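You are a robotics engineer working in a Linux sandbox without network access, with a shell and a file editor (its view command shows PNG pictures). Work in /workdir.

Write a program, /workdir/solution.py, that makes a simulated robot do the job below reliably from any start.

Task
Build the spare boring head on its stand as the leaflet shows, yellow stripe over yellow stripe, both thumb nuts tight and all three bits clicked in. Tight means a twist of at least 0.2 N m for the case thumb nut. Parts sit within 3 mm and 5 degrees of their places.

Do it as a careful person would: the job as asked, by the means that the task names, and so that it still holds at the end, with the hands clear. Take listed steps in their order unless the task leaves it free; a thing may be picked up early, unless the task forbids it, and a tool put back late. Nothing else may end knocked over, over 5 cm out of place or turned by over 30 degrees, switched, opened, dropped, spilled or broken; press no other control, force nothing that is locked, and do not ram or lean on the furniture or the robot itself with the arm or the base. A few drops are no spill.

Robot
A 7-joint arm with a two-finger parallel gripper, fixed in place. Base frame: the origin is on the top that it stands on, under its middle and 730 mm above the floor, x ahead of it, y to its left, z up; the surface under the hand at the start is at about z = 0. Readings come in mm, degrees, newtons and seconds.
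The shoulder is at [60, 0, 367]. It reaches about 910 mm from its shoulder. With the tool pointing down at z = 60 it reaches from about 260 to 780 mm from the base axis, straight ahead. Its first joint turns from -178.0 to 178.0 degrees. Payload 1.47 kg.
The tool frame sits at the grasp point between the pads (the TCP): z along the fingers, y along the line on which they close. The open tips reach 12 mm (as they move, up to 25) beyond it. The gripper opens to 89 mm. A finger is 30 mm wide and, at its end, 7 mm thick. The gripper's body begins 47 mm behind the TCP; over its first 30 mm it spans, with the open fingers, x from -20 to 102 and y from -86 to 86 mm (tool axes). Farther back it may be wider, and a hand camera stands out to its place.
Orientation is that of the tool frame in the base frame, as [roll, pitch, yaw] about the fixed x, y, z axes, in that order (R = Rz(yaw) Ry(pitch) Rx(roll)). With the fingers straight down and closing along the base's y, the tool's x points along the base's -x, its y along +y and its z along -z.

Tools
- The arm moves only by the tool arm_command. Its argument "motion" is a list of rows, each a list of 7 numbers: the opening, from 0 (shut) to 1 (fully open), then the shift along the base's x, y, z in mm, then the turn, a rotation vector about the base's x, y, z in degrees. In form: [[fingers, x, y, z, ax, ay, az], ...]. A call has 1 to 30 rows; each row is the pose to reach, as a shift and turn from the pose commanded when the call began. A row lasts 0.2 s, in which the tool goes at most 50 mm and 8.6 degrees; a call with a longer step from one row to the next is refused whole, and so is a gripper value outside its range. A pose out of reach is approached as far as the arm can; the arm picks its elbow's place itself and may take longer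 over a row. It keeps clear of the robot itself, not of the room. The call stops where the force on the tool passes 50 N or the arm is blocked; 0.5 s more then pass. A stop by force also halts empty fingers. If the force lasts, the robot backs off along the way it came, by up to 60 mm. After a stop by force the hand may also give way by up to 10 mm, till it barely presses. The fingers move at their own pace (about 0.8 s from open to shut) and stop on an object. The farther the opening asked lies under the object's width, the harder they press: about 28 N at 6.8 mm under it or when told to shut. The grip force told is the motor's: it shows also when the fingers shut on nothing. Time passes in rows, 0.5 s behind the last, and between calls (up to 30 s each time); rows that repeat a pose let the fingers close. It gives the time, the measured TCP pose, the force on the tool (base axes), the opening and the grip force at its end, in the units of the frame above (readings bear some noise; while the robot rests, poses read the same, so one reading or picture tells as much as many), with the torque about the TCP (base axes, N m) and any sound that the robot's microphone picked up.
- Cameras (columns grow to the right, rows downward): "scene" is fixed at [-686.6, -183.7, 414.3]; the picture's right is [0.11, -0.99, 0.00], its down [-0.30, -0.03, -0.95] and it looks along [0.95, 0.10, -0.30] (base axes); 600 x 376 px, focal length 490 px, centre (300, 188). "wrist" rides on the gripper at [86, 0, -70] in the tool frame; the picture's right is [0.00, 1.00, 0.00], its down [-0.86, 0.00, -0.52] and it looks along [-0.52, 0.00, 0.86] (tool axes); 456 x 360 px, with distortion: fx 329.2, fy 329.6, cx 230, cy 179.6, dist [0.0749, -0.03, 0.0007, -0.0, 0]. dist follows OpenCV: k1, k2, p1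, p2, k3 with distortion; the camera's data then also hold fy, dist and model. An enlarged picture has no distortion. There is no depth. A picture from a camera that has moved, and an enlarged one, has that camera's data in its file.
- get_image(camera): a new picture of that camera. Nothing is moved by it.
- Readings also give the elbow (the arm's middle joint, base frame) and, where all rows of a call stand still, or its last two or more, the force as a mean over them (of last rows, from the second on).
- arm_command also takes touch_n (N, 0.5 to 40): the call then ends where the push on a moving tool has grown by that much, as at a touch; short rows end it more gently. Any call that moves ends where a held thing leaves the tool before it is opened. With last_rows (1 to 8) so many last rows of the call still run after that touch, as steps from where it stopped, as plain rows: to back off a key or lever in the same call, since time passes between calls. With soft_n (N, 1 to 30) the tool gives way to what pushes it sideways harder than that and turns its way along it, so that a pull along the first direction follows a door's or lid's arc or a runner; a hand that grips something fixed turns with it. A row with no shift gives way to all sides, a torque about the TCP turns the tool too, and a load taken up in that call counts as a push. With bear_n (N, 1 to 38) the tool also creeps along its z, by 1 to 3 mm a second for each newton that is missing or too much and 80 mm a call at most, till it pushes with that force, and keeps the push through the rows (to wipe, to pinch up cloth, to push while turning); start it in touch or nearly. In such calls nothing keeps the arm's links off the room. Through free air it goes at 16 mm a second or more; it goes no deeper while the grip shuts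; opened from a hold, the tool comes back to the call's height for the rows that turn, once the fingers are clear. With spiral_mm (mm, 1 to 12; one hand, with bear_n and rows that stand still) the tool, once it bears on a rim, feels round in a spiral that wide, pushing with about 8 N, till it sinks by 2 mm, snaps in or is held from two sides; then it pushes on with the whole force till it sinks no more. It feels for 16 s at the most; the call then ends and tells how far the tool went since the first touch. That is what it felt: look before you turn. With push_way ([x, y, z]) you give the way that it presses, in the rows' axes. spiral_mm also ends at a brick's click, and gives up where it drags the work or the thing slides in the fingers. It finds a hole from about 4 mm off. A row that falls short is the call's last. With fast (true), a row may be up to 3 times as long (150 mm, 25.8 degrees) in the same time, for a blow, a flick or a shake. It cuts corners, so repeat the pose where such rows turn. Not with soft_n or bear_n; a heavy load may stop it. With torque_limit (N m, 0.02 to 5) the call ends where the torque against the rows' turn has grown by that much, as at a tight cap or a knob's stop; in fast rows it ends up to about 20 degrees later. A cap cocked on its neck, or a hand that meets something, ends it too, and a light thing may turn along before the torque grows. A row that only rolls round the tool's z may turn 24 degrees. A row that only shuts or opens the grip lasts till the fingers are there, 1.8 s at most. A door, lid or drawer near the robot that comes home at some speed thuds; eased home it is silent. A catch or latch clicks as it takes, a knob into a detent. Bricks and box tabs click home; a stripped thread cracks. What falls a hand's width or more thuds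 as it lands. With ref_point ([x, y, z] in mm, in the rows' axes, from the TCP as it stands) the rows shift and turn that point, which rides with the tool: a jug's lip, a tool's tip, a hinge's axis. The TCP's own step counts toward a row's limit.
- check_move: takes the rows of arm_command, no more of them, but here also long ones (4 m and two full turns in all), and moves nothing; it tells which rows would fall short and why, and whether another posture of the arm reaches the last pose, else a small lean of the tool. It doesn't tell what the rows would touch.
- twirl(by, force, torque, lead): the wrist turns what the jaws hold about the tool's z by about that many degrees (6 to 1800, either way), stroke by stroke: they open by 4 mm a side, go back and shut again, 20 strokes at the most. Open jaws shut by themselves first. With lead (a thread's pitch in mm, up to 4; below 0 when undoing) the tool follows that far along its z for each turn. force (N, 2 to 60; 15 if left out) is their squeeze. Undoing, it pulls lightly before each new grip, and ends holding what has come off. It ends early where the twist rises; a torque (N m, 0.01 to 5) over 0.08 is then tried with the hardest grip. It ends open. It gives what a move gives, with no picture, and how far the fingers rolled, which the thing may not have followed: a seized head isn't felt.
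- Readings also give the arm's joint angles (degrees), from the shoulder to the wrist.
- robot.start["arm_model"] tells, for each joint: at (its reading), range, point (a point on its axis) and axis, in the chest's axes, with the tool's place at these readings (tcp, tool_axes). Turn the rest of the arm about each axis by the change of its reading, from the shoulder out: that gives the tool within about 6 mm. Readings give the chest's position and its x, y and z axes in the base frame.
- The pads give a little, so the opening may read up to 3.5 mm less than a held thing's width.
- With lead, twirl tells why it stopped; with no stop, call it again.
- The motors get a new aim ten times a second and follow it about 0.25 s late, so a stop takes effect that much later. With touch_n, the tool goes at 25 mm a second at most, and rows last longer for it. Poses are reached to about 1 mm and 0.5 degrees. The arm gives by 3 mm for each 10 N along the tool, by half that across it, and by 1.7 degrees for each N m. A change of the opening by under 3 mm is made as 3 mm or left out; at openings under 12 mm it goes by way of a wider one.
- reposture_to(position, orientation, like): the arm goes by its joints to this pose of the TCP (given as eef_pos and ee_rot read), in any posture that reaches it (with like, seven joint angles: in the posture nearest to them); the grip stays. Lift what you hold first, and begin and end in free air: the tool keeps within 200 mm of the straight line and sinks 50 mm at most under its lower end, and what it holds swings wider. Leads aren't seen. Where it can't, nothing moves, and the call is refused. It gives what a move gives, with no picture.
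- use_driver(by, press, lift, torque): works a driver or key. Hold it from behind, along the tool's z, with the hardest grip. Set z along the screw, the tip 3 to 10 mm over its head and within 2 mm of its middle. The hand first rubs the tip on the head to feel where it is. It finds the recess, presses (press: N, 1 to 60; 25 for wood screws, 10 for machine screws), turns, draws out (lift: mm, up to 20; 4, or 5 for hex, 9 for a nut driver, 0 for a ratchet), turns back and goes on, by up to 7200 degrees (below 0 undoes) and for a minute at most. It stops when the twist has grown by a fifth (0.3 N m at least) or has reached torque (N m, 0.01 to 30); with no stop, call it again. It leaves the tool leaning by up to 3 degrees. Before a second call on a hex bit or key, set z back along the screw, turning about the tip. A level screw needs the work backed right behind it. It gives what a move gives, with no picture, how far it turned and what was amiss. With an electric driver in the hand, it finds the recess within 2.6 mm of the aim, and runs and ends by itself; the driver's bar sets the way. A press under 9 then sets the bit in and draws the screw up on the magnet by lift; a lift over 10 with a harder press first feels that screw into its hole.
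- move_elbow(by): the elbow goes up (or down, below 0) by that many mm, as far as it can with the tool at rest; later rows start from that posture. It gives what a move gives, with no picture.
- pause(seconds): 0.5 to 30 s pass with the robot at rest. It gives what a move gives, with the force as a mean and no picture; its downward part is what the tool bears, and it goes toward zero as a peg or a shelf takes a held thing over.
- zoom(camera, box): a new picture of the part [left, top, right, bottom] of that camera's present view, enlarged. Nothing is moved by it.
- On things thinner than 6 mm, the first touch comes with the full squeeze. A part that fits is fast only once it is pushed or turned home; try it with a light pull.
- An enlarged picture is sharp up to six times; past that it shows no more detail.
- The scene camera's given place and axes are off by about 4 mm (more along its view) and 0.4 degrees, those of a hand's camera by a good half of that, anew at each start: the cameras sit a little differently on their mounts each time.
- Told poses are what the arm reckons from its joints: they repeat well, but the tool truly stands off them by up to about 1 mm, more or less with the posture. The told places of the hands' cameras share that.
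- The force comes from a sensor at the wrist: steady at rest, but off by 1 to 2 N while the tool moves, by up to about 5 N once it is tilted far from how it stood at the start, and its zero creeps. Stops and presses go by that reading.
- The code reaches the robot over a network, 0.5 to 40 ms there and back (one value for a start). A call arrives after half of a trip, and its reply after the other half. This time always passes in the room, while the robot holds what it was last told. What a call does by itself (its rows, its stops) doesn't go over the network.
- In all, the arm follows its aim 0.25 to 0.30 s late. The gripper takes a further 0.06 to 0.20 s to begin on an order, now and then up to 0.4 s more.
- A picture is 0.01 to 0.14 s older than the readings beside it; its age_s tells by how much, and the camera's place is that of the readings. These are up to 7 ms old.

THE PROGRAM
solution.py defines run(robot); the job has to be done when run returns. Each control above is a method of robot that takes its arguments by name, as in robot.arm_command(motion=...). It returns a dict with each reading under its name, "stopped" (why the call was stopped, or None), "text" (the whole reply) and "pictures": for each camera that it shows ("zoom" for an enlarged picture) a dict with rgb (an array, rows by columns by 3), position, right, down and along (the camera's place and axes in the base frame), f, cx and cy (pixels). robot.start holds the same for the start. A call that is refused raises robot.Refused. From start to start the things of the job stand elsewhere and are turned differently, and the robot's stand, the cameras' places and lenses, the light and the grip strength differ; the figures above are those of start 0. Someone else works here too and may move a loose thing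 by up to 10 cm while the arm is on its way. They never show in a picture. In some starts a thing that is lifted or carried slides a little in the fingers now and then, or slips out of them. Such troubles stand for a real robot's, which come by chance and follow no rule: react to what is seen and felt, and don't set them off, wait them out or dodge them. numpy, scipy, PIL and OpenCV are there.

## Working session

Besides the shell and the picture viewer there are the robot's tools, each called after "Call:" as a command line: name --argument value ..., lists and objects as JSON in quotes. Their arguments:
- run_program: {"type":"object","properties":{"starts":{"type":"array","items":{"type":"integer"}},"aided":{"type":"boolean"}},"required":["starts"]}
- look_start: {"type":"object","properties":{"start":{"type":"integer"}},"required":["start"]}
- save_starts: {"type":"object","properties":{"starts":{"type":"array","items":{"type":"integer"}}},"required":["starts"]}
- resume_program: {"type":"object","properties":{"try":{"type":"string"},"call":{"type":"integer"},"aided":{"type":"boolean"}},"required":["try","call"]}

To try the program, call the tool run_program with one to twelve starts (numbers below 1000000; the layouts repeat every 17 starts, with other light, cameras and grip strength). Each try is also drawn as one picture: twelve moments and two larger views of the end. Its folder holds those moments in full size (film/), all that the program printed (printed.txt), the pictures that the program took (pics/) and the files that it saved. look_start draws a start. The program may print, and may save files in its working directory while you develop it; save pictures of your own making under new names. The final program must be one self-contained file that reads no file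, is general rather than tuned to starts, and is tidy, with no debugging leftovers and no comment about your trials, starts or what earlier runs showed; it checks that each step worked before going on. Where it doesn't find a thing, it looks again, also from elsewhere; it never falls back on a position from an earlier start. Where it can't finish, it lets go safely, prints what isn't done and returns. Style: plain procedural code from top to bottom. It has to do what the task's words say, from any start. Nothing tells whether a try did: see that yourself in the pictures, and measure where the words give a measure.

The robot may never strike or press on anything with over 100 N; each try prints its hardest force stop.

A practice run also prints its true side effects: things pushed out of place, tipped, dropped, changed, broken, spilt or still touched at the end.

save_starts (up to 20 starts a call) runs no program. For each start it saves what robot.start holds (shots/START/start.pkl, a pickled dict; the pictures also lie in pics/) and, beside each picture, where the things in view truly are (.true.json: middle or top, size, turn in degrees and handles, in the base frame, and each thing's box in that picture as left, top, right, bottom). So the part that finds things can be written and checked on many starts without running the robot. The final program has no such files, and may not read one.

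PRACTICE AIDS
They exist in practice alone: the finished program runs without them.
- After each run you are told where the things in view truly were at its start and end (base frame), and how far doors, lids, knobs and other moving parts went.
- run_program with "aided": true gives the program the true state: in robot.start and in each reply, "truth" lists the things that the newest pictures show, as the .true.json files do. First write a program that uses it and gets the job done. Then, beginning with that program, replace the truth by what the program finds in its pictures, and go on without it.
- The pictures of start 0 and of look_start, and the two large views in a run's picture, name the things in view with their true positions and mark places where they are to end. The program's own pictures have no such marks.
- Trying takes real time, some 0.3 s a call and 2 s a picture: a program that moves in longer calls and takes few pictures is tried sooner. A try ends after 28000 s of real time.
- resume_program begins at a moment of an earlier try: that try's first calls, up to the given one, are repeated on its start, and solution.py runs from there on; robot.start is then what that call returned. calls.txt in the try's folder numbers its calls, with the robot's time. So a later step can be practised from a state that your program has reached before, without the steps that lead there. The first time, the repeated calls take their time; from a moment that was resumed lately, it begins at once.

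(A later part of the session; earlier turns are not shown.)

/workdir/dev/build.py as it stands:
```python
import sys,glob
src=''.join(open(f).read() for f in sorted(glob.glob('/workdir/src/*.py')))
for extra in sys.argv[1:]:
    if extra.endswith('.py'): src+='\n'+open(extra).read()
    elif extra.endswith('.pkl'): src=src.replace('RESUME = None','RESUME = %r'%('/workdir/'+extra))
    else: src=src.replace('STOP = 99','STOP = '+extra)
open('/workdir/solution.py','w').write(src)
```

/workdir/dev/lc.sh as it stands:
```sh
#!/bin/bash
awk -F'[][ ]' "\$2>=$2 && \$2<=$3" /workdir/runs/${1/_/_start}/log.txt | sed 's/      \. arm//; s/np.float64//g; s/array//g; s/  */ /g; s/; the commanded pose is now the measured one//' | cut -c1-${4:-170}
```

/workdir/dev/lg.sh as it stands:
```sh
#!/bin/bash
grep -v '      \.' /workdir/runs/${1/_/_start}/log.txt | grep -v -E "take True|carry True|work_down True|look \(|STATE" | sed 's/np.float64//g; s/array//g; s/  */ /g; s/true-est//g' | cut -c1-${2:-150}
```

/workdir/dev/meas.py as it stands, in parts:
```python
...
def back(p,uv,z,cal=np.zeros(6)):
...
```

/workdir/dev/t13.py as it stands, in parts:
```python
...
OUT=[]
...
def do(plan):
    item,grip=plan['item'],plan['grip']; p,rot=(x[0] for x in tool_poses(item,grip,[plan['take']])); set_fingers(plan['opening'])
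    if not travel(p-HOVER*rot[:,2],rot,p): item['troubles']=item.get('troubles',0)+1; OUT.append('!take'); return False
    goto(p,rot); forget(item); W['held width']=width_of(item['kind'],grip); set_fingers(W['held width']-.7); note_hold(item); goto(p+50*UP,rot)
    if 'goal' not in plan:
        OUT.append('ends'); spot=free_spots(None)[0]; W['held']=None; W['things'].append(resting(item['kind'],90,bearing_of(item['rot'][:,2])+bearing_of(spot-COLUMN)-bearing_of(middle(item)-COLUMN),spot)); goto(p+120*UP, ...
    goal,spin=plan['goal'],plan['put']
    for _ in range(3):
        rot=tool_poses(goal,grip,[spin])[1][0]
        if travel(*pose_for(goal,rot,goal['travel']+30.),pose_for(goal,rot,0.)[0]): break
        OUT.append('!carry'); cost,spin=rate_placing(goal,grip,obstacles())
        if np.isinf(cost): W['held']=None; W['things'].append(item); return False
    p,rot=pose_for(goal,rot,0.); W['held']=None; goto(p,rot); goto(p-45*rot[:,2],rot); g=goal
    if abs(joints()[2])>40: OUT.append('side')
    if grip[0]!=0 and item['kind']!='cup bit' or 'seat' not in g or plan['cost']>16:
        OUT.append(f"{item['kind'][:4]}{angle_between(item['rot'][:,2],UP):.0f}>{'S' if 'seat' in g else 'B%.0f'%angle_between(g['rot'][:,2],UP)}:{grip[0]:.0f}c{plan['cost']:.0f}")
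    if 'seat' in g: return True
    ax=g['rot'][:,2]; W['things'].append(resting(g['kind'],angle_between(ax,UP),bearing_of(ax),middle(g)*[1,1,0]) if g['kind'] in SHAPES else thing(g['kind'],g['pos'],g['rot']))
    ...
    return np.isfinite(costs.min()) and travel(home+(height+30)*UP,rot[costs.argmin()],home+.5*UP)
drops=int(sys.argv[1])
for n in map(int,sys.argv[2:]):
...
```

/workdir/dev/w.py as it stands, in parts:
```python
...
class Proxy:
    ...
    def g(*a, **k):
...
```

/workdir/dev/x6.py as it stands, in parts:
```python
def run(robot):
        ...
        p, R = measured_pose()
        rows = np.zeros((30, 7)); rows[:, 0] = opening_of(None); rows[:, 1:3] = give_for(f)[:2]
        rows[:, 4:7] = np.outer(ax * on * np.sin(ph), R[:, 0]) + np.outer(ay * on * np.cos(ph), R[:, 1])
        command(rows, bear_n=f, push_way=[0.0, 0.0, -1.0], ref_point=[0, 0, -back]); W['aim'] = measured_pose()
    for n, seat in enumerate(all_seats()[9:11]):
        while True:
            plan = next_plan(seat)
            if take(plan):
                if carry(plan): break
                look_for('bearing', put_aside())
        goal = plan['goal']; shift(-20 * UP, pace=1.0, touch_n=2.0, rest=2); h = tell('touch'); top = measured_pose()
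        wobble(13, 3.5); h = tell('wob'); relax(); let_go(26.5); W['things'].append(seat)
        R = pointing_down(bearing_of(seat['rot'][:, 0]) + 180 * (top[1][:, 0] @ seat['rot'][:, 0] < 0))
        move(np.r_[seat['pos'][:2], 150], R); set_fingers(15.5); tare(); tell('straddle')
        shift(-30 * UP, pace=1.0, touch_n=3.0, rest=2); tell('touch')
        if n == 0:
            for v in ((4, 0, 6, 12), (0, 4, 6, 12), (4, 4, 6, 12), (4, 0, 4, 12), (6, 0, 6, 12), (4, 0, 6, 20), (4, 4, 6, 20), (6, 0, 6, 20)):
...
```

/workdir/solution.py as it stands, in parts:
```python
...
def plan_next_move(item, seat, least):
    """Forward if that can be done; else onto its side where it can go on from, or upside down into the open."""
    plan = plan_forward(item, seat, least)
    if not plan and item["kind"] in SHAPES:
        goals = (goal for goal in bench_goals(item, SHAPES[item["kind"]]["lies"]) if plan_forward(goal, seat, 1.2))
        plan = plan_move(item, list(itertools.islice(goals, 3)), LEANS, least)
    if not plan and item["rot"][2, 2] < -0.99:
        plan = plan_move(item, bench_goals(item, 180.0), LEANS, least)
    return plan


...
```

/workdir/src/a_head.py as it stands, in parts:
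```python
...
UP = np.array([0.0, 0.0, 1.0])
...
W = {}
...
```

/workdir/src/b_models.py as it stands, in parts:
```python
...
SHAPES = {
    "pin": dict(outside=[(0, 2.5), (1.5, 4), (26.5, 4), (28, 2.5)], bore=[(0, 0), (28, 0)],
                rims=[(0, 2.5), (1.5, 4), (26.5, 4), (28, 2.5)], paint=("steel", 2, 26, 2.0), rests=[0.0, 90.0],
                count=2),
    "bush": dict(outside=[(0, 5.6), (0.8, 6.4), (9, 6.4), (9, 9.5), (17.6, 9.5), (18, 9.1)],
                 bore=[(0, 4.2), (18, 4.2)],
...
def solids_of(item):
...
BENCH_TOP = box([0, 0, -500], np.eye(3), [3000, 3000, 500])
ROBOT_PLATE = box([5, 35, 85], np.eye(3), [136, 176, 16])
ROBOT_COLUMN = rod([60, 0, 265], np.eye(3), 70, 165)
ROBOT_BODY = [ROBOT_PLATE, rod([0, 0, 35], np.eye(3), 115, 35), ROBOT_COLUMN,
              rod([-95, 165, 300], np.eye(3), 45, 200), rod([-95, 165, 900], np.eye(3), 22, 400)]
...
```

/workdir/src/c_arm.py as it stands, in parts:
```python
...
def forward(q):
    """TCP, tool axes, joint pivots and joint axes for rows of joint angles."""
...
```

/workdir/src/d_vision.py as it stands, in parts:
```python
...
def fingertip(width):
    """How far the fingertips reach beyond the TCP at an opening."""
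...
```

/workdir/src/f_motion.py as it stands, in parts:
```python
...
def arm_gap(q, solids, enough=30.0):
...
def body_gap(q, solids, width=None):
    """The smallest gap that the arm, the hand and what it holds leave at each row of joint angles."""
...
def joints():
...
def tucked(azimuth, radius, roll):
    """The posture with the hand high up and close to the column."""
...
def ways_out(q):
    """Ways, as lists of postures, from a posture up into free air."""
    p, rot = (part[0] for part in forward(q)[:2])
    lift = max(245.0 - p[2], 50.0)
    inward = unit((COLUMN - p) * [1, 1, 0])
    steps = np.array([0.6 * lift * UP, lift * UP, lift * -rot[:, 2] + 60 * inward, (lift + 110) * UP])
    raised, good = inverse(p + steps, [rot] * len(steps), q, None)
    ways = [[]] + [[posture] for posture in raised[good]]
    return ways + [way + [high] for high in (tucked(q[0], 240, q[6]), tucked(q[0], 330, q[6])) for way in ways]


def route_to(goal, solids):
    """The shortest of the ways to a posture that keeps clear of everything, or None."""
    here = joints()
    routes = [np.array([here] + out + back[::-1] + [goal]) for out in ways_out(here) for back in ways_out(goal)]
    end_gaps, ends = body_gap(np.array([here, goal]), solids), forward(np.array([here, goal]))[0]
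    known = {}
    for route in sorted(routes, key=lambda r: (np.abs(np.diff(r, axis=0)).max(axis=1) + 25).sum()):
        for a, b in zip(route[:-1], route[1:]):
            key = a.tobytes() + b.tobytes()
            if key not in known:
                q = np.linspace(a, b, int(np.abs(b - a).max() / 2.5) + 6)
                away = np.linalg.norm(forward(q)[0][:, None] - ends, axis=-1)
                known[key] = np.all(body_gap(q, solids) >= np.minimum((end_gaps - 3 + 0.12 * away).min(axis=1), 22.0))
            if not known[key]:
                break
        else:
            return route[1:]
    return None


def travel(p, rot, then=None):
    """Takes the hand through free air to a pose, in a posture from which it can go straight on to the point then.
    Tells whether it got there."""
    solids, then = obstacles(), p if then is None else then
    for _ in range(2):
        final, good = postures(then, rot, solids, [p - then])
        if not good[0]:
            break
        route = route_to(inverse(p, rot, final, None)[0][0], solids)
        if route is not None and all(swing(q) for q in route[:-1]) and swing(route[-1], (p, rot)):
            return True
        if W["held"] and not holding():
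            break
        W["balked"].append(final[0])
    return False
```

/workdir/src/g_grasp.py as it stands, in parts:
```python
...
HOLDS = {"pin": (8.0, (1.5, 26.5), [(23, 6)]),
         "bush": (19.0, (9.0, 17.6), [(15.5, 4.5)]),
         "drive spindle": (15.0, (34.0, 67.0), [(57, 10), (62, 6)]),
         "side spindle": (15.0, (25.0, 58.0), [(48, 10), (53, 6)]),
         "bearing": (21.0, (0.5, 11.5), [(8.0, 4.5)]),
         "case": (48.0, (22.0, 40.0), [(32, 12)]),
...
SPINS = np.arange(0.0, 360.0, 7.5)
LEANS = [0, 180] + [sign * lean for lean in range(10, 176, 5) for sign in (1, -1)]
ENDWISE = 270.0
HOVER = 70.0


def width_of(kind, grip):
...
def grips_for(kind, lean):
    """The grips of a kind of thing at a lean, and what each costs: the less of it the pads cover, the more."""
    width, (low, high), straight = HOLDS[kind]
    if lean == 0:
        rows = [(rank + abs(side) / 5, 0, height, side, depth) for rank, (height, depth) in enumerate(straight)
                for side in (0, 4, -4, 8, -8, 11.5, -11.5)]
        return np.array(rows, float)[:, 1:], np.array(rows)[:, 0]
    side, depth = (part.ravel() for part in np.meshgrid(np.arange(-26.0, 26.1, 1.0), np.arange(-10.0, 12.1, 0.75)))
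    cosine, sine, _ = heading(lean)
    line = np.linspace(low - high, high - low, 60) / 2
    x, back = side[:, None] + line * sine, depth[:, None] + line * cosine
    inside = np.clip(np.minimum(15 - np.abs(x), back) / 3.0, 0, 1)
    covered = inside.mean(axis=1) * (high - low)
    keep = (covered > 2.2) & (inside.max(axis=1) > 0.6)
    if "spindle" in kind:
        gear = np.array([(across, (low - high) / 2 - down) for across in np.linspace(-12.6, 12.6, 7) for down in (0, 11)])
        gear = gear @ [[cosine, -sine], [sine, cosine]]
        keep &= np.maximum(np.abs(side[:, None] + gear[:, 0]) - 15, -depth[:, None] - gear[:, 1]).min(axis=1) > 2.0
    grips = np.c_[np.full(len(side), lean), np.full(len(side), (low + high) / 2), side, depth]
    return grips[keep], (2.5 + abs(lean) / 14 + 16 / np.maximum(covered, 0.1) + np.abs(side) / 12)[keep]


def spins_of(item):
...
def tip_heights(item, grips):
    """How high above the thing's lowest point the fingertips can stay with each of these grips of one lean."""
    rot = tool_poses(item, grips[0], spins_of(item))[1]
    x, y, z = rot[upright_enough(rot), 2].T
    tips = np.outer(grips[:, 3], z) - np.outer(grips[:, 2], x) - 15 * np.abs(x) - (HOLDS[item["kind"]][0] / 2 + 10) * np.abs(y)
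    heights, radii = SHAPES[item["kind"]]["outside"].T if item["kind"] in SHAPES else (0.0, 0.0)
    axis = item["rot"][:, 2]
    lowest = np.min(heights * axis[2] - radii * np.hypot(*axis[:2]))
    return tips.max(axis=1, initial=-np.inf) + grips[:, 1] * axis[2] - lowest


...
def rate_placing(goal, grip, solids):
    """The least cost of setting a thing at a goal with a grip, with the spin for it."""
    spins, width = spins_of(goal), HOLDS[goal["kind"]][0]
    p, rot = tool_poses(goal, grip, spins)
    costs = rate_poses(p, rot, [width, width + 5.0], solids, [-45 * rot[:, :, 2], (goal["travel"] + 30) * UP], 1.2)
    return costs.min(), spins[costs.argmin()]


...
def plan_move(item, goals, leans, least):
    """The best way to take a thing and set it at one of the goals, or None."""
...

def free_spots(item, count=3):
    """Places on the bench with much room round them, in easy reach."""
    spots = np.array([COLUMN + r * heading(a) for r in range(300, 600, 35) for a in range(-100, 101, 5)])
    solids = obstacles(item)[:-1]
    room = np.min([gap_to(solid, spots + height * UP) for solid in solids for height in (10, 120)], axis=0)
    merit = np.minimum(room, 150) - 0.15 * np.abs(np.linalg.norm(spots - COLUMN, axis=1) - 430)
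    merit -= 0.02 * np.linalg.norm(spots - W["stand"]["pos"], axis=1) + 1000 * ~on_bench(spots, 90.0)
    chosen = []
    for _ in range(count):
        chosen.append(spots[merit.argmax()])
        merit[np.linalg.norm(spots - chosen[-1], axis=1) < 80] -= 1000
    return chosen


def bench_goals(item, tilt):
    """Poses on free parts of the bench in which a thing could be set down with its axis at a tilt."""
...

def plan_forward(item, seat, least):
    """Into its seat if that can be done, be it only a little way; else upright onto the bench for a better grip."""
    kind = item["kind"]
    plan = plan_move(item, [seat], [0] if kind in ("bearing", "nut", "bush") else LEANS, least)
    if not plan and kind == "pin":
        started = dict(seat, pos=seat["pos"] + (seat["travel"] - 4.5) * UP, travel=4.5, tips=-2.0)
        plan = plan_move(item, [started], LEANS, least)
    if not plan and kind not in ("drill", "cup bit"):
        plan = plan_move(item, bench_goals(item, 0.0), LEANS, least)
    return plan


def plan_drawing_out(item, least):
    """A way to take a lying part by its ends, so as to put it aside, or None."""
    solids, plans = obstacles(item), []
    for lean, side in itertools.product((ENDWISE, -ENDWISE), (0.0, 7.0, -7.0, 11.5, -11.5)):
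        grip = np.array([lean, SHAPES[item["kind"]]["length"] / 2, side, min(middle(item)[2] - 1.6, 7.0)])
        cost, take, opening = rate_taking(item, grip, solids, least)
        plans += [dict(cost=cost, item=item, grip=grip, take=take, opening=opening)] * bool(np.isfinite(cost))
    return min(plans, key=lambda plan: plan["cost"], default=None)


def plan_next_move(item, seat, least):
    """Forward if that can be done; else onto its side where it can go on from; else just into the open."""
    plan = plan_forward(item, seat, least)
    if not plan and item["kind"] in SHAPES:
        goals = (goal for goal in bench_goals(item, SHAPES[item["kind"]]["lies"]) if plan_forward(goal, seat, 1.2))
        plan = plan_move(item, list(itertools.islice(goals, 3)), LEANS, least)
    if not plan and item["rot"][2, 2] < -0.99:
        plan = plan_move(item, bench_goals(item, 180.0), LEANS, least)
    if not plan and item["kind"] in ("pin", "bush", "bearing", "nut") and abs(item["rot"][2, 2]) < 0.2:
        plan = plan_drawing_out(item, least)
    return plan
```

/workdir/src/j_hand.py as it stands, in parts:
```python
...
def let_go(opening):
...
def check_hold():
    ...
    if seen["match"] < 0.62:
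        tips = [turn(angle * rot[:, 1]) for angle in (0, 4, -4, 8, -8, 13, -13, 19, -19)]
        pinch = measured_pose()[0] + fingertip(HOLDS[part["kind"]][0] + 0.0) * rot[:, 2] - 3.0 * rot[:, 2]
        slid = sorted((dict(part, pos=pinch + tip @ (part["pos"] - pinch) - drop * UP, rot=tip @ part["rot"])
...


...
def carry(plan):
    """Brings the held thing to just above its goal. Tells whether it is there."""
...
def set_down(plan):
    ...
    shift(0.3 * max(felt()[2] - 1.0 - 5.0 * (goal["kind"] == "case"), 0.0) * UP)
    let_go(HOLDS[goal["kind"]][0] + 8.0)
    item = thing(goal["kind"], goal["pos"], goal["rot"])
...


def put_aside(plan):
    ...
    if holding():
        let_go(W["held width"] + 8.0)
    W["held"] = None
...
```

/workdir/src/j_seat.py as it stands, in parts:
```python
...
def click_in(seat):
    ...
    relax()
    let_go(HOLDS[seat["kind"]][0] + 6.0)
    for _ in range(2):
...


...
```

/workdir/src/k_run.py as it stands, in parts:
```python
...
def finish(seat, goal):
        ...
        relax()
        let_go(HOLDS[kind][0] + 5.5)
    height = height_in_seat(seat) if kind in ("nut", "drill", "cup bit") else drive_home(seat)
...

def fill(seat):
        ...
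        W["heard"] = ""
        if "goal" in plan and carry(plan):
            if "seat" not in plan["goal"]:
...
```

```bash
cd /workdir && cat > /tmp/e.py <<'EOF'
import sys,re; sys.path.insert(0,'dev'); from ed import *
G='src/g_grasp.py'; H='src/j_hand.py'; S='src/j_seat.py'; K='src/k_run.py'
cut(G,'def plan_drawing_out(','def plan_next_move(','')
sub(G,'''    if not plan and item["kind"] in ("pin", "bush", "bearing", "nut") and abs(item["rot"][2, 2]) < 0.2:
        plan = plan_drawing_out(item, least)
''','')
sub(G,'''can go on from; else just into the open."""''','''can go on from, or upside down into the open."""''')
sub(G,'LEANS = [0, 180] + [sign * lean for lean in range(10, 176, 5) for sign in (1, -1)]\nENDWISE = 270.0\n','ENDWISE = 270\nLEANS = [0, 180] + [sign * lean for lean in [*range(10, 176, 5), ENDWISE] for sign in (1, -1)]\n')
sub(G,'''    side, depth = (part.ravel()''','''    if abs(lean) == ENDWISE:
        grips = np.array([(lean, SHAPES[kind]["length"] / 2, side, depth) for side in (0, 6, -6, 11.5, -11.5)
                          for depth in (2.4, 7.5) if kind in ("pin", "bush", "bearing", "nut")]).reshape(-1, 4)
        return grips, 16 + np.abs(grips[:, 2]) / 5 - grips[:, 3] / 3
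    side, depth = (part.ravel()''')
sub(G,'''(lean, SHAPES[kind]["length"] / 2, side, depth)''','''(lean, (low + high) / 2 if kind != "bush" else 9.0, side, depth)''') if False else None
sub(G,'(HOLDS[item["kind"]][0] / 2 + 10) * np.abs(y)','(width_of(item["kind"], grips[0]) / 2 + 10) * np.abs(y)')
sub(G,'spins, width = spins_of(goal), HOLDS[goal["kind"]][0]','spins, width = spins_of(goal), width_of(goal["kind"], grip)')
sub(H,'let_go(HOLDS[goal["kind"]][0] + 8.0)','let_go(W["held width"] + 8.0)')
sub(H,'fingertip(HOLDS[part["kind"]][0] + 0.0)','fingertip(W["held width"])')
sub(K,'if "goal" in plan and carry(plan):','if carry(plan):')
sub(K,'let_go(HOLDS[kind][0] + 5.5)','let_go(W["held width"] + 5.5)')
sub(S,'let_go(HOLDS[seat["kind"]][0] + 6.0)','let_go(W["held width"] + 6.0)')
EOF
python3 /tmp/e.py; cat >> dev/t13.py <<'EOF'
EOF
python3 - <<'EOF'
s=open('/workdir/dev/t13.py').read()
s=s.replace("OUT.append('!take')","OUT.append('!take%s%s'%(p.round().astype(int).tolist(),np.round(W['balked'][-1:]).astype(int).tolist()))").replace("    if abs(joints()[2])>40: OUT.append('side')\n","")
open('/workdir/dev/t13.py','w').write(s)
EOF
export OMP_NUM_THREADS=1 OPENBLAS_NUM_THREADS=1; (timeout 570 python3 dev/t13.py 0 0 4 6 12 > /tmp/o1 2>&1 & timeout 570 python3 dev/t13.py 1 0 1 9 > /tmp/o2 2>&1; wait; cat /tmp/o1 /tmp/o2 | cut -c1-1200)
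```

```text
0 38 s pin0>S:-10c13 pin91>B90:270c22 pin90>S:-30c18 side97>B98:-95c17 side98>S:-50c17
4 26 s driv0>S:-20c8 bear0>B0:-10c9 !take[213, -339, 29][[-66, 26, 0, 147, 0, 7, 17]] !take[79, -413, 29][[-87, 30, 0, 138, 0, 12, 3]] nut0>B0:0c7
6 40 s bush180>B90:-130c32 bush90>B0:65c17 !take[204, -119, 29][[-105, -70, 118, 171, 115, 66, -59]] !take[206, -117, 29][[-104, -70, 118, 171, 115, 66, -73]] !take[202, -121, 29][[-106, -70, 118, 171, 115, 66, -45]] bear0>B0:-10c9 nut0>B0:0c4 dril0>S:-20c12 dril0>S:-15c11
12 80 s pin64>B90:-90c21 pin90>S:-50c21 nut0>B0:0c3 !carry pin90>B90:270c22 pin90>S:-35c18 bush0>B0:15c8 bush91>B90:100c19 bush90>B0:-35c16 bush0>B0:10c8 driv0>S:10c7
0 73 s | pin@307,24,0 pin90>B90:-95c18 pin90>S:-40c16 | pin@126,-152,0 NONE pin | bush@380,-137,0 bush90>B0:-30c17 | bush@382,-28,0 bush180>B90:-115c22 bush90>B0:-40c15 | bush@434,212,0 bush71>B0:35c12 | driv@555,-86,0 driv71>S:-40c10 | side@184,34,0 | side@400,73,0 side98>S:-35c20 | bear@364,-53,0 bear90>B90:-270c18 bear90>B0:-40c21 | bear@226,-246,0 bear90>B0:65c27 | bear@308,-163,0 bear90>B90:-270c19 bear90>B0:-40c21 | nut@387,-62,0 nut90>B0:-40c25 | nut@408,-40,0 nut180>B90:-115c19 nut90>B0:-40c11 | dril@200,-256,0 NONE drill | dril@141,-339,0 NONE drill | cup @348,-176,0
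1 167 s | pin@533,-143,0 pin90>S:-50c22 | pin@534,92,0 pin90>S:-25c16 | bush@557,-120,0 bush180>B90:-120c24 bush90>B0:-40c15 | bush@625,-125,0 bush180>B90:-115c23 bush90>B0:-40c15 | bush@668,-129,0 bush180>B90:-125c24 bush90>B0:-40c15 | driv@677,-255,0 driv71>S:-40c10 | side@795,-167,0 side60>S:-65c19 | side@790,118,0 side98>B98:-110c16 side98>S:-50c14 | bear@213,-114,0 bear90>B90:-90c15 bear90>B0:-40c21 | bear@429,-146,0 bear180>B180:-150c21 bear180>B90:-115c20 bear90>B0:65c21 | bear@441,-199,0 bear90>B90:270c19 bear90>B0:65c21 | nut@406,-167,0 nut180>B90:-115c19 nut90>B0:-40c11 | nut@262,-62,0 !carry !carry !take[255, -71, 30][[31, -70, -129, 165, -101, 43, 129]] !take[255, -71, 30][[-121, -69, 113, 168, 115, 89, 14]] !take[260, -52, 30][[15, 23, -1, 163, -94, 40, 10]] !take[258, -52, 30][[2, 18, 0, 166, -113, 31, 9]] !take[256, -49, 29][[18, 23, 0, 167, -110, 42, 15]] !carry LOOP nut | dril@427,-159,0 NONE drill | dril@264,-118,0 NONE drill | cup @231,-87,0 cup 165>B74:-105c23
9 130 s | pin@304,150,0 pin90>B90:85c13 pin90>B0:50c17 | pin@366,-54,0 pin90>B90:90c17 pin90>B0:50c17 | bush@179,-76,0 bush90>B90:-105c19 bush90>B0:-40c15 | bush@427,20,0 bush71>B0:45c14 | bush@129,-5,0 NONE bush | driv@381,-53,0 driv71>S:-55c15 | side@373,-36,0 side98>S:-60c18 | side@420,-95,0 side98>S:-40c25 | bear@191,-63,0 !carry !carry !carry !carry !carry !carry !carry bear90>B90:270c27 bear90>B0:-30c19 | bear@294,-288,0 !take[287, -281, 30][[-60, 53, 1, 159, -10, -71, -10]] bear180>B180:-175c23 bear180>B90:-120c20 bear90>B0:65c21 | bear@196,-228,0 bear90>B90:270c17 bear90>B0:-30c19 | nut@383,224,0 nut90>B90:80c13 nut90>B0:55c14 | nut@219,74,0 nut90>B90:-65c14 nut90>B0:-35c15 | dril@198,-258,0 NONE drill | dril@236,-333,0 NONE drill | cup @-10,-375,0 cup 165>B74:-105c19
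```

```bash
cd /workdir && cat > /tmp/a.py <<'EOF'
import sys
src=open('/workdir/dev/t13.py').read()
i=src.index('drops=int')
exec(src[:i])
_rt=route_to
def names(q):
    out=[]
    for t in W['things']+[dict(kind='wall',s=W['walls']),dict(kind='plate',s=[ROBOT_PLATE]),dict(kind='col',s=[ROBOT_COLUMN]),dict(kind='bench',s=[BENCH_TOP]),dict(kind='post',s=ROBOT_BODY[3:])]:
        s=t.get('s') if 's' in t else solids_of(t)
        out.append((round(float(body_gap(q[None],s)[0]),1),t['kind'],round(float(arm_gap(q[None],s)[0]))))
    return sorted(out)[:2]
def route_to(goal,solids):
    r=_rt(goal,solids)
    if r is None:
        here=joints(); print('FAIL here',here.round(),forward(here)[0][0].round(),names(here),'goal',goal.round(),forward(goal)[0][0].round(),names(goal),W['held'] and W['held']['kind'])
        for nm,q0 in (('here',here),('goal',goal)):
            e=body_gap(q0[None],solids)[0]; best=[]
            for way in ways_out(q0):
                if not way or abs(forward(way[-1])[0][0,2]-450)>2: continue
                R=[q0]+way; q=np.vstack([np.linspace(a,b,30) for a,b in zip(R[:-1],R[1:])]); g=body_gap(q,solids); away=np.linalg.norm(forward(q)[0]-forward(q0)[0],axis=1)
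                d=g-np.minimum(e-3+.12*away,22); k=d.argmin(); best.append((round(d[k],1),round(g[k],1),round(away[k]),len(way),names(q[k])[0]))
            print('   ',nm,sorted(best)[-1])
    return r
exec(src[i:])
EOF
export OMP_NUM_THREADS=1 OPENBLAS_NUM_THREADS=1; (timeout 570 python3 /tmp/a.py 0 4 6 12 > /tmp/o1 2>&1 & timeout 570 python3 /tmp/a.py 1 9 > /tmp/o2 2>&1; wait; (cat /tmp/o1; head -14 /tmp/o2) | sed 's/np.float64//g; s/  */ /g' | cut -c1-330)
```

```text
(no output)
```

```bash
cd /workdir && ls -la /tmp/o1 /tmp/o2; grep -n "drops=int" dev/t13.py; sed -i 's/^def route_to(goal,solids):/def route_to(goal,solids):\n    sys.stdout.flush()/' /tmp/a.py; export OMP_NUM_THREADS=1 OPENBLAS_NUM_THREADS=1; time timeout 100 python3 -u /tmp/a.py 0 4 2>&1 | sed 's/np.float64//g; s/  */ /g' | cut -c1-330
```

```text
-rw-r--r-- 1 agent agent 0 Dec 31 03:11 /tmp/o1
-rw-r--r-- 1 agent agent 0 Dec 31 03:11 /tmp/o2
33:drops=int(sys.argv[1])
real	0m0.282s
user	0m0.256s
sys	0m0.028s
```

```bash
cd /workdir && sed -i 's/^src=/SRC=/; s/^i=src/I=SRC/; s/exec(src\[:i\])/exec(SRC[:I])/; s/exec(src\[i:\])/exec(SRC[I:])/' /tmp/a.py; cp /tmp/a.py dev/t14.py; export OMP_NUM_THREADS=1 OPENBLAS_NUM_THREADS=1; (timeout 570 python3 /tmp/a.py 0 4 6 12 > /tmp/o1 2>&1 & timeout 570 python3 /tmp/a.py 1 9 > /tmp/o2 2>&1; wait; (grep -v "^[0-9]" /tmp/o1 | awk 'NR<=3 || NR>12'; head -9 /tmp/o2) | sed 's/np.float64//g; s/  */ /g; s/\. / /g' | cut -c1-300)
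```

```text
FAIL here [ 50 17 -0 145 0 28 -0.] [282 265 72.] [(20.2, 'wall', 30), (30.0, 'bearing', 30)] goal [-66 12 -0 149 0 19 17.] [ 213 -339 99.] [(30.0, 'bearing', 30), (30.0, 'bearing', 30)] None
 here ((-3.3), (18.7), 42, 2, (18.7, 'wall', 30))
 goal ((8.0), (30.0), 0, 2, (30.0, 'bearing', 30))
FAIL here [-20 -2 0 150 -0 32 17.] [ 402 -128 165.] [(29.4, 'side spindle', 30), (30.0, 'bearing', 30)] goal [-91 -67 92 178 91 67 -51.] [ 204 -119 99.] [(25.1, 'plate', 30), (30.0, 'bearing', 30)] None
 here ((7.4), (29.4), 0, 2, (29.4, 'side spindle', 30))
 goal ((3.1), (25.1), 0, 2, (25.1, 'plate', 30))
FAIL here [-20 -2 0 150 -0 32 17.] [ 402 -128 165.] [(29.4, 'side spindle', 30), (30.0, 'bearing', 30)] goal [-90 -67 92 178 91 67 -65.] [ 206 -117 99.] [(30.0, 'bearing', 30), (30.0, 'bearing', 30)] None
 here ((7.4), (29.4), 0, 2, (29.4, 'side spindle', 30))
 goal ((8.0), (30.0), 0, 2, (30.0, 'bearing', 30))
FAIL here [-20 -2 0 150 -0 32 17.] [ 402 -128 165.] [(29.4, 'side spindle', 30), (30.0, 'bearing', 30)] goal [-92 -67 92 178 91 67 -37.] [ 202 -121 99.] [(19.6, 'plate', 30), (30.0, 'bearing', 30)] None
 here ((7.4), (29.4), 0, 2, (29.4, 'side spindle', 30))
 goal ((3.0), (19.6), 0, 2, (19.6, 'plate', 30))
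FAIL here [ 72 38 -0 109 1 33 -9.] [232 523 77.] [(21.5, 'stand', 30), (30.0, 'bearing', 30)] goal [ 1 32 0 125 -0 23 -44.] [543 8 56.] [(22.1, 'leaflet', 30), (28.2, 'bench', 30)] pin
 here ((3.0), (22.0), 3, 2, (22.0, 'stand', 30))
 goal ((-1.1), (20.9), 111, 2, (20.9, 'leaflet', 30))
FAIL here [ 49 -64 -96 172 -81 78 -89.] [191 -54 82.] [(3.5, 'col', 30), (16.2, 'plate', 30)] goal [ -1 42 -0 103 10 43 -144.] [600 5 63.] [(29.0, 'bench', 30), (30.0, 'bearing', 30)] bearing
 here ((-7.4), (2.4), 78, 1, (2.4, 'drive spindle', 30))
 goal ((7.0), (29.0), 0, 2, (29.0, 'bench', 30))
FAIL here [ 49 -64 -96 172 -81 78 -89.] [191 -54 82.] [(3.5, 'col', 30), (16.2, 'plate', 30)] goal [ -3 39 -0 108 21 37 -156.] [598 3 63.] [(29.0, 'bench', 30), (30.0, 'bearing', 30)] bearing
 here ((-7.4), (2.4), 78, 1, (2.4, 'drive spindle', 30))
 goal ((7.0), (29.0), 0, 2, (29.0, 'bench', 30))
FAIL here [ 49 -64 -96 172 -81 78 -89.] [191 -54 82.] [(3.5, 'col', 30), (16.2, 'plate', 30)] goal [ 2 49 -0 88 -3 61 -130.] [604 9 62.] [(29.0, 'bench', 30), (30.0, 'bearing', 30)] bearing
 here ((-7.4), (2.4), 78, 1, (2.4, 'drive spindle', 30))
 goal ((7.0), (29.0), 0, 2, (29.0, 'bench', 30))
```

```bash
cd /workdir && cat > /tmp/e.py <<'EOF'
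import sys,re; sys.path.insert(0,'dev'); from ed import *
F='src/f_motion.py'; G='src/g_grasp.py'
sub(F,'''    return ways + [way + [high] for high in (tucked(q[0], 240, q[6]), tucked(q[0], 330, q[6])) for way in ways]''',
'''    return ways + [way + [high] for high in [tucked(q[0], radius, q[6]) for radius in (240, 330, 420)] for way in ways]''')
cut(F,'def route_to(','def travel(','''def route_to(goal, solids):
    """The shortest of the ways to a posture that keeps well clear of everything, or at least clear; else None."""
    here, backs = joints(), ways_out(goal)
    routes = [np.array([here] + out + back[::-1] + [goal]) for out in ways_out(here) for back in backs]
    routes.sort(key=lambda route: (np.abs(np.diff(route, axis=0)).max(axis=1) + 25).sum())
    end_gaps, ends = body_gap(np.array([here, goal]), solids), forward(np.array([here, goal]))[0]

    @functools.lru_cache(maxsize=None)
    def gaps_between(a, b):
        q = np.linspace(a, b, int(np.abs(np.subtract(a, b)).max() / 2.5) + 6)
        return body_gap(q, solids), np.linalg.norm(forward(q)[0][:, None] - ends, axis=-1)

    for room, route in itertools.product((22.0, 10.0, 2.0), routes):
        legs = (gaps_between(tuple(a), tuple(b)) for a, b in zip(route[:-1], route[1:]))
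        if all(np.all(gaps >= np.minimum((end_gaps - 3 + away * room / 180).min(axis=1), room)) for gaps, away in legs):
            return route[1:]
    return None


''')
cut(G,'def plan_forward(','def plan_next_move(','''def plan_forward(item, seat, least):
    """Into its seat if that can be done, be it only a little way; else upright onto the bench for a better grip."""
    kind = item["kind"]
    plan = plan_move(item, [seat], [0] if kind in ("bearing", "nut", "bush") else LEANS, least)
    if not plan and kind in ("pin", "drill"):
        short = seat["travel"] - (4.5 if kind == "pin" else 8.0)
        started = dict(seat, pos=seat["pos"] + short * UP, travel=seat["travel"] - short, tips=-2.0)
        plan = plan_move(item, [started], LEANS, least)
    if not plan and kind != "cup bit":
        plan = plan_move(item, bench_goals(item, 0.0), LEANS, least)
    return plan


''')
EOF
python3 /tmp/e.py; export OMP_NUM_THREADS=1 OPENBLAS_NUM_THREADS=1; (timeout 570 python3 dev/t13.py 2 0 4 6 12 > /tmp/o1 2>&1 & timeout 570 python3 dev/t13.py 2 1 9 15 7 > /tmp/o2 2>&1; wait; cat /tmp/o1 /tmp/o2 | sed 's/|/\n  |/g' | grep -E "^[0-9]|NONE|LOOP|!|dril|cup|Error|line" | cut -c1-220)
```

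```text
0 140 s 
  | pin@117,53,0 NONE pin 
  | dril@167,-348,0 cup 75>B74:-20c13 dril90>S:-60c19 
  | dril@188,-257,0 dril90>B90:-85c18 dril90>S:-40c13 
  | cup @272,-322,0 cup 165>B74:-115c24
4 155 s 
  | bear@303,-376,0 NONE bearing 
  | dril@6,-382,0 dril90>B90:-95c25 dril90>S:-40c13 
  | dril@94,-368,0 dril90>S:-50c15 
  | cup @108,-245,0 NONE cup bit
6 108 s 
  | pin@421,-477,0 NONE pin 
  | bush@740,-169,0 bush180>B90:-115c21 bush90>B0:-40c15 !carry 
  | dril@174,-83,0 NONE drill 
  | dril@418,-33,0 dril90>S:-50c20 
  | cup @364,66,0 cup 165>B74:-105c22
12 159 s 
  | dril@240,233,0 dril90>B90:-85c14 dril90>S:-50c14 
  | dril@355,264,0 dril90>S:-55c18 
  | cup @401,323,0 cup 165>B74:-115c23
1 66 s 
  | dril@258,-77,0 dril90>B90:-65c15 dril90>S:-40c13 
  | dril@407,-172,0 dril90>S:-55c17 
  | cup @268,-1,0 cup 74>S:-55c17
9 138 s 
  | bush@119,-80,0 NONE bush 
  | bear@98,-113,0 NONE bearing 
  | bear@331,-344,0 NONE bearing 
  | dril@163,-212,0 dril90>S:60c19 
  | dril@99,-205,0 dril90>S:50c17 
  | cup @-28,-360,0
15 153 s 
  | bush@147,-45,0 NONE bush 
  | side@115,-57,0 NONE side spindle 
  | bear@116,-118,0 NONE bearing 
  | bear@80,-157,0 NONE bearing 
  | dril@109,-122,0 NONE drill 
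  | dril@9,-260,0 dril90>B90:-85c13 dril90>S:-50c14 
  | cup @211,-319,0
7 128 s 
  | pin@127,109,0 NONE pin 
  | bush@-62,373,0 bush180>B180:-150c20 bush180>B180:-125c18 bush180>B180:-125c18 bush180>B180:-125c18 bush180>B180:-125c18 bush180>B180:-125c18 bush180>B180:-125c18 bush180>B180:-125c18 LOOP bush 
  | dril@161,-149,0 dril90>S:-65c19 
  | dril@207,-176,0 dril90>B90:-90c13 dril90>S:-50c14 
  | cup @139,-312,0 cup 165>B74:-105c23
```

```bash
cd /workdir && sed -i 's/def free_spots(item, count=3):/def free_spots(item, count=4):/' src/g_grasp.py && python3 dev/build.py dev/w.py && python3 -m pyflakes solution.py 2>/dev/null | head; git add -A src dev; git commit -qm "routing, endwise, occlusion"
```

```text
bash: git: command not found
bash: git: command not found
```

Call:
run_program --starts '[0,12,5,9]' --aided true

```text
start 0: the program ran to its end; ended at 1298 s after 947 calls; force stops 0; side effects: none; picture: runs/042_start0/film.png
truly, at the start (base frame, mm): bronze bush middle [468.0, 280.0, 9.0], turned 143.0 degrees; side spindle middle [404.0, 293.0, 11.0], turned 126.0 degrees; drive spindle middle [585.0, -86.0, 34.0], turned 40.0 degrees; needle bearing middle [222.0, -326.0, 6.0], turned -20.0 degrees; gear case middle [-50.0, -226.0, 20.0], turned 55.0 degrees; case thumb nut middle [282.0, -204.0, 9.0], turned 119.0 degrees; case thumb nut middle [515.0, 93.0, 9.0], turned -140.0 degrees; dowel drill middle [138.0, -281.0, 34.0], turned 112.0 degrees; hinge cup bit middle [148.0, -380.0, 12.0], turned -149.0 degrees; dowel drill middle [88.0, -301.0, 34.0], turned 112.0 degrees; spindle holder middle [294.0, 156.0, 14.0], turned -103.0 degrees
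truly, at the end (base frame, mm): side spindle middle [234.0, -127.0, 80.0], turned 134.0 degrees; drive spindle middle [255.0, -114.0, 75.0], turned 15.0 degrees; side spindle middle [268.0, -93.0, 80.0], turned -39.0 degrees; gear case middle [253.0, -113.0, 76.0], turned -135.0 degrees; case thumb nut middle [301.0, -64.0, 105.0], turned 172.0 degrees; case thumb nut middle [205.0, -160.0, 105.0], turned -132.0 degrees; dowel drill middle [234.0, -127.0, 120.0], turned 141.0 degrees; hinge cup bit middle [255.0, -114.0, 120.0], turned 44.0 degrees; dowel drill middle [268.0, -93.0, 120.0], turned -168.0 degrees; leaflet middle [405.0, -349.0, 133.0], turned -133.0 degrees; bit holder middle [88.0, -301.0, 11.0], turned -158.0 degrees; spindle holder middle [294.0, 156.0, 14.0], turned -103.0 degrees
The boring head is built.

start 12: the program ran to its end; ended at 1270 s after 814 calls; force stops 0; side effects: none; picture: runs/042_start12/film.png
truly, at the start (base frame, mm): bronze bush middle [285.0, 733.0, 9.0], turned -112.0 degrees; side spindle middle [377.0, 487.0, 30.0], turned -59.0 degrees; needle bearing middle [172.0, 199.0, 6.0], turned -24.0 degrees; drive spindle middle [373.0, 695.0, 34.0], turned 84.0 degrees; needle bearing middle [193.0, 140.0, 6.0], turned 67.0 degrees; bronze bush middle [163.0, 722.0, 9.0], turned 175.0 degrees; side spindle middle [105.0, 710.0, 30.0], turned 87.0 degrees; needle bearing middle [373.0, 229.0, 6.0], turned 131.0 degrees; case thumb nut middle [409.0, 434.0, 9.0], turned -148.0 degrees; case thumb nut middle [210.0, 540.0, 9.0], turned -172.0 degrees; dowel drill middle [292.0, 241.0, 34.0], turned 176.0 degrees; hinge cup bit middle [402.0, 285.0, 12.0], turned -78.0 degrees; dowel drill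 middle [288.0, 187.0, 34.0], turned 176.0 degrees; bit holder middle [288.0, 187.0, 11.0], turned -94.0 degrees; leaflet middle [565.0, 338.0, 133.0], turned -85.0 degrees
truly, at the end (base frame, mm): bronze bush middle [285.0, 733.0, 9.0], turned -112.0 degrees; side spindle middle [377.0, 487.0, 30.0], turned -59.0 degrees; needle bearing middle [172.0, 199.0, 6.0], turned -24.0 degrees; drive spindle middle [373.0, 695.0, 34.0], turned 84.0 degrees; needle bearing middle [193.0, 140.0, 6.0], turned 67.0 degrees; bronze bush middle [163.0, 722.0, 9.0], turned 175.0 degrees; side spindle middle [105.0, 710.0, 30.0], turned 87.0 degrees; needle bearing middle [373.0, 229.0, 6.0], turned 131.0 degrees; dowel pin middle [265.0, 450.0, 66.0], turned -119.0 degrees; dowel pin middle [282.0, 448.0, 14.0], turned 90.0 degrees; gear case middle [60.0, 265.0, 20.0], turned -93.0 degrees; case thumb nut middle [409.0, 434.0, 9.0], turned -148.0 degrees; dowel drill middle [292.0, 241.0, 34.0], turned 176.0 degrees; hinge cup bit middle [402.0, 285.0, 12.0], turned -78.0 degrees; dowel drill middle [288.0, 187.0, 34.0], turned 176.0 degrees; leaflet middle [565.0, 338.0, 133.0], turned -85.0 degrees
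Not done: pin, pin, bush, bush, bush, drive spindle, side spindle, side spindle, bearing, bearing, bearing, case, nut, nut, drill, drill, cup bit

start 5: the program ran to its end; ended at 1287 s after 952 calls; force stops 0; side effects: none; picture: runs/042_start5/film.png
truly, at the start (base frame, mm): bronze bush middle [285.0, -180.0, 9.0], turned -20.0 degrees; side spindle middle [411.0, 57.0, 30.0], turned 81.0 degrees; needle bearing middle [51.0, -570.0, 6.0], turned -65.0 degrees; bronze bush middle [341.0, 164.0, 9.0], turned 72.0 degrees; drive spindle middle [303.0, -174.0, 34.0], turned -28.0 degrees; needle bearing middle [-136.0, -477.0, 6.0], turned -83.0 degrees; side spindle middle [429.0, -59.0, 30.0], turned -89.0 degrees; needle bearing middle [-122.0, -418.0, 6.0], turned -46.0 degrees; dowel pin middle [420.0, -99.0, 14.0], turned -158.0 degrees; gear case middle [-129.0, -297.0, 20.0], turned -135.0 degrees; case thumb nut middle [120.0, -392.0, 9.0], turned -88.0 degrees; case thumb nut middle [360.0, -142.0, 9.0], turned 61.0 degrees; dowel drill middle [56.0, -349.0, 34.0], turned 139.0 degrees; hinge cup bit middle [48.0, -477.0, 12.0], turned 167.0 degrees; dowel drill middle [21.0, -389.0, 34.0], turned 139.0 degrees; spindle holder middle [293.0, -11.0, 14.0], turned -136.0 degrees
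truly, at the end (base frame, mm): side spindle middle [128.0, -232.0, 80.0], turned -62.0 degrees; drive spindle middle [149.0, -220.0, 75.0], turned -118.0 degrees; side spindle middle [162.0, -199.0, 80.0], turned -18.0 degrees; gear case middle [147.0, -218.0, 76.0], turned -135.0 degrees; case thumb nut middle [99.0, -266.0, 105.0], turned -17.0 degrees; case thumb nut middle [195.0, -170.0, 105.0], turned 98.0 degrees; dowel drill middle [162.0, -199.0, 120.0], turned -146.0 degrees; hinge cup bit middle [149.0, -220.0, 120.0], turned -143.0 degrees; dowel drill middle [128.0, -233.0, 120.0], turned 146.0 degrees; leaflet middle [368.0, -396.0, 133.0], turned -133.0 degrees; spindle holder middle [293.0, -11.0, 14.0], turned -136.0 degrees; bit holder middle [21.0, -389.0, 11.0], turned -131.0 degrees
The boring head is built.

start 9: the program ran to its end; ended at 448 s after 348 calls; force stops 0; side effects: none; picture: runs/042_start9/film.png
truly, at the start (base frame, mm): bronze bush middle [530.0, 122.0, 9.0], turned 86.0 degrees; side spindle middle [349.0, -104.0, 28.0], turned 34.0 degrees; needle bearing middle [234.0, -269.0, 6.0], turned 23.0 degrees; bronze bush middle [408.0, 243.0, 9.0], turned -160.0 degrees; drive spindle middle [415.0, -78.0, 34.0], turned 27.0 degrees; bronze bush middle [207.0, 78.0, 10.0], turned 123.0 degrees; side spindle middle [513.0, 11.0, 30.0], turned 27.0 degrees; needle bearing middle [207.0, -326.0, 6.0], turned -137.0 degrees; gear case middle [-26.0, -220.0, 20.0], turned -125.0 degrees; case thumb nut middle [243.0, 143.0, 9.0], turned -177.0 degrees; case thumb nut middle [420.0, 330.0, 9.0], turned -168.0 degrees; hinge cup bit middle [-25.0, -409.0, 12.0], turned -150.0 degrees; spindle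 holder middle [383.0, 83.0, 14.0], turned -135.0 degrees
truly, at the end (base frame, mm): bronze bush middle [530.0, 122.0, 9.0], turned 86.0 degrees; bronze bush middle [408.0, 243.0, 9.0], turned -160.0 degrees; drive spindle middle [415.0, -78.0, 34.0], turned 27.0 degrees; needle bearing middle [95.0, -156.0, 6.0], turned 92.0 degrees; bronze bush middle [207.0, 78.0, 10.0], turned 123.0 degrees; side spindle middle [513.0, 11.0, 30.0], turned 27.0 degrees; dowel pin middle [297.0, -85.0, 58.0], turned -108.0 degrees; gear case middle [-26.0, -220.0, 20.0], turned -125.0 degrees; case thumb nut middle [243.0, 143.0, 9.0], turned -177.0 degrees; case thumb nut middle [420.0, 330.0, 9.0], turned -168.0 degrees; hinge cup bit middle [-25.0, -409.0, 12.0], turned -150.0 degrees; spindle holder middle [383.0, 83.0, 14.0], turned -135.0 degrees; leaflet middle [412.0, -324.0, 133.0], turned -131.0 degrees; bit holder middle [106.0, -328.0, 11.0], turned -131.0 degrees
Not done: pin, bush, bush, bush, drive spindle, side spindle, side spindle, bearing, bearing, bearing, case, nut, nut, drill, drill, cup bit
```

```bash
cd /workdir; mkdir -p bak && cp -r src bak/src_042; dev/lg.sh 042_9 170 | grep -v "inspect True" | tail -22; echo; dev/lg.sh 042_12 170 | grep -v "inspect True" | head -60
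```

```text
[233 212s] plan ('pin', ([323.2, 210. , 14.1]), 0, ([ 0., 23., 4., 6.]), True, (5.4))
[244 232s] hold True 0.66 1 fit-nom [-0. 0. 0.5] 0.0 NOM  [0. 0.1 0.2] tilt 1 vs 0.1 NOW  [0. 0.1 0.2] tilt 1 vs 0.1
[268 260s] height -0.5 0.68 SEAT  [ 0.1 -0.9 0. ] tilt 0 vs 0.0
[268 260s] FILLED pin
[268 260s] plan ('pin', ([206.7, -85.2, 22.4]), 47, ([ 0. , 23. , -11.5, 6. ]), True, (23.1))
[272 288s] take False
[272 288s] plan ('pin', ([199.1, -78.8, 22.5]), 49, ([ 0. , 23. , -11.5, 6. ]), True, (16.7))
[275 296s] take False
[275 296s] plan ('pin', ([190.4, -90. , 22.4]), 48, ([ 0. , 23. , -11.5, 6. ]), True, (15.0))
[331 351s] look_for True
[331 351s] take False
[331 351s] plan ('pin', ([241.5, -49.7, 22.3]), 43, ([ 0. , 23. , -11.5, 6. ]), True, (15.3))
[334 366s] look None
[341 375s] look_for True
[341 375s] take False
[341 375s] plan ('pin', ([209.2, -80.8, 24.8]), 19, ([-15. , 14. , 13. , -4.8]), True, (21.1))
[344 386s] take False
[344 386s] plan ('pin', ([214.7, -92.3, 24.9]), 19, ([-15. , 14. , 14. , 0.5]), True, (24.2))
[347 416s] take False
[347 416s] plan None
[347 416s] FAILED pin
[348 448s] END

[85 44s] calibrate True
[86 46s] travel FAILED [-268.4 88. 325. ]
[202 188s] BENCH [-0.6 0.1 0.3 -0.1 0.2 0. ] stand [258. 398.5 0. ] 89.68 0.78 None 16 [('bea', (0.6)), ('bea', (0.6)), ('bea', (0.57)), ('bus', (0.57)), ('pin', (0.49))]
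[202 188s] plan ('pin', ([211.2, 509.2, 9.6]), 64, ([-95. , 14. , 20. , 4.2]), False, (22.5))
[214 218s] hold True 0.7 1 fit-nom [ 0. -0. -1.4] 0.2 NOM  [ 2. -0.3 0.2] tilt 90 vs 89.9 NOW  [ 1.9 -0.3 1.6] tilt 90 vs 90.2
[220 227s] plan ('pin', ([395., 0., 4.]), 90, ([-50., 14., -5., -4.]), True, (20.7))
[223 236s] REFUSED reposture_to it found no way there; nothing moved
[225 238s] REFUSED reposture_to it found no way there; nothing moved
[227 240s] REFUSED reposture_to it found no way there; nothing moved
[227 240s] travel FAILED [335.3 0. 82.9]
[227 240s] take False
[227 240s] plan ('pin', ([395., 0., 4.]), 90, ([-85., 14., 0., 2.]), False, (12.5))
[230 252s] take False
[230 252s] plan ('pin', ([399.8, 7.1, 3.9]), 92, ([-90. , 14. , -3. , 2.8]), False, (13.0))
[233 264s] look None
[264 288s] look_for True
[264 288s] take False
[264 288s] plan ('pin', ([396.7, 4.2, 3.7]), 90, ([90. , 14. , 0. , 2.8]), False, (13.3))
[275 316s] hold True 0.74 1 fit-nom [ 0. -0.1 0.7] 0.4 NOM  [ 0.5 -0. 0.1] tilt 90 vs 90.2 NOW  [ 0.5 -0. 0.1] tilt 90 vs 90.2
[281 324s] plan ('pin', ([500., 0., 4.]), 90, ([-40. , 14. , -6. , -5.5]), True, (19.1))
[294 361s] hold True 0.76 1 fit-nom [ 0.1 0. -0.6] 0.2 NOM  [ 1.8 0.6 -1. ] tilt 178 vs 0.3 NOW  [ 1.8 0.6 -1. ] tilt 178 vs 0.3
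[312 396s] height None 0.45 SEAT  [-4.3 0.6 8. ] tilt 161 vs 0.0
[312 396s] plan ('nut', ([210.5, 537.6, 8.9]), 0, ([ 0., 12., 0., 6.]), False, (3.0))
[325 429s] hold True 0.64 1 fit-nom [-0. -0. -1.1] 0.2 NOM  [ 1.2 -0.4 -0. ] tilt 0 vs 0.1 NOW  [ 1.2 -0.4 -0. ] tilt 0 vs 0.1
[331 437s] plan ('pin', ([229.1, 509.2, 4. ]), 89, ([270. , 14. , -11.5, 2.4]), False, (24.5))
[346 462s] look_for True
[346 462s] take False
[346 462s] plan ('bush', ([281.5, 532.4, 8.9]), 0, ([ 0. , 15.5, 0. , 4.5]), False, (3.0))
[359 512s] hold True 0.77 1 fit-nom [ 0.2 -0. -0.5] 0.4 NOM  [ 1.6 -0. -0. ] tilt 2 vs 0.1 NOW  [ 1.6 -0. -0. ] tilt 2 vs 0.1
[365 520s] plan ('pin', ([254.8, 484.6, 67.8]), 46, ([15. , 14. , 10. , -6.2]), True, (26.3))
[369 557s] take False
[369 557s] plan ('pin', ([259.6, 480.7, 68. ]), 45, ([20. , 14. , -4. , -7.8]), True, (27.5))
[419 634s] look_for True
[419 634s] take False
[419 634s] plan ('pin', ([263.2, 484.5, 67.9]), 46, ([15. , 14. , -2. , -2.5]), True, (12.7))
[486 736s] travel FAILED [-268.4 88. 325. ]
[596 910s] travel FAILED [-268.4 88. 325. ]
[698 1089s] travel FAILED [-187.9 201.9 116.8]
[698 1089s] travel FAILED [-181.4 217.6 116.8]
[698 1089s] travel FAILED [-222.1 88.3 186.1]
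[698 1089s] travel FAILED [-160.7 52.8 186.1]
[698 1089s] travel FAILED [-193.7 66.5 186.1]
[698 1089s] inspect False
[698 1089s] look_for True
[698 1089s] take False
[698 1089s] plan ('pin', ([239.2, 563.7, 4.2]), 90, ([-35., 14., -8., -4.]), True, (16.6))
[710 1113s] hold True 0.79 1 fit-nom [-0. 0. 0.4] 0.1 NOM  [1.2 0.6 0.1] tilt 179 vs 0.2 NOW  [1.2 0.6 0.1] tilt 179 vs 0.2
[726 1142s] height None 0.44 SEAT  [-5.3 1.6 8. ] tilt 147 vs 0.0
[726 1142s] plan None
[813 1238s] look_for True
[813 1238s] plan None
[813 1238s] FAILED pin
[814 1270s] END
```

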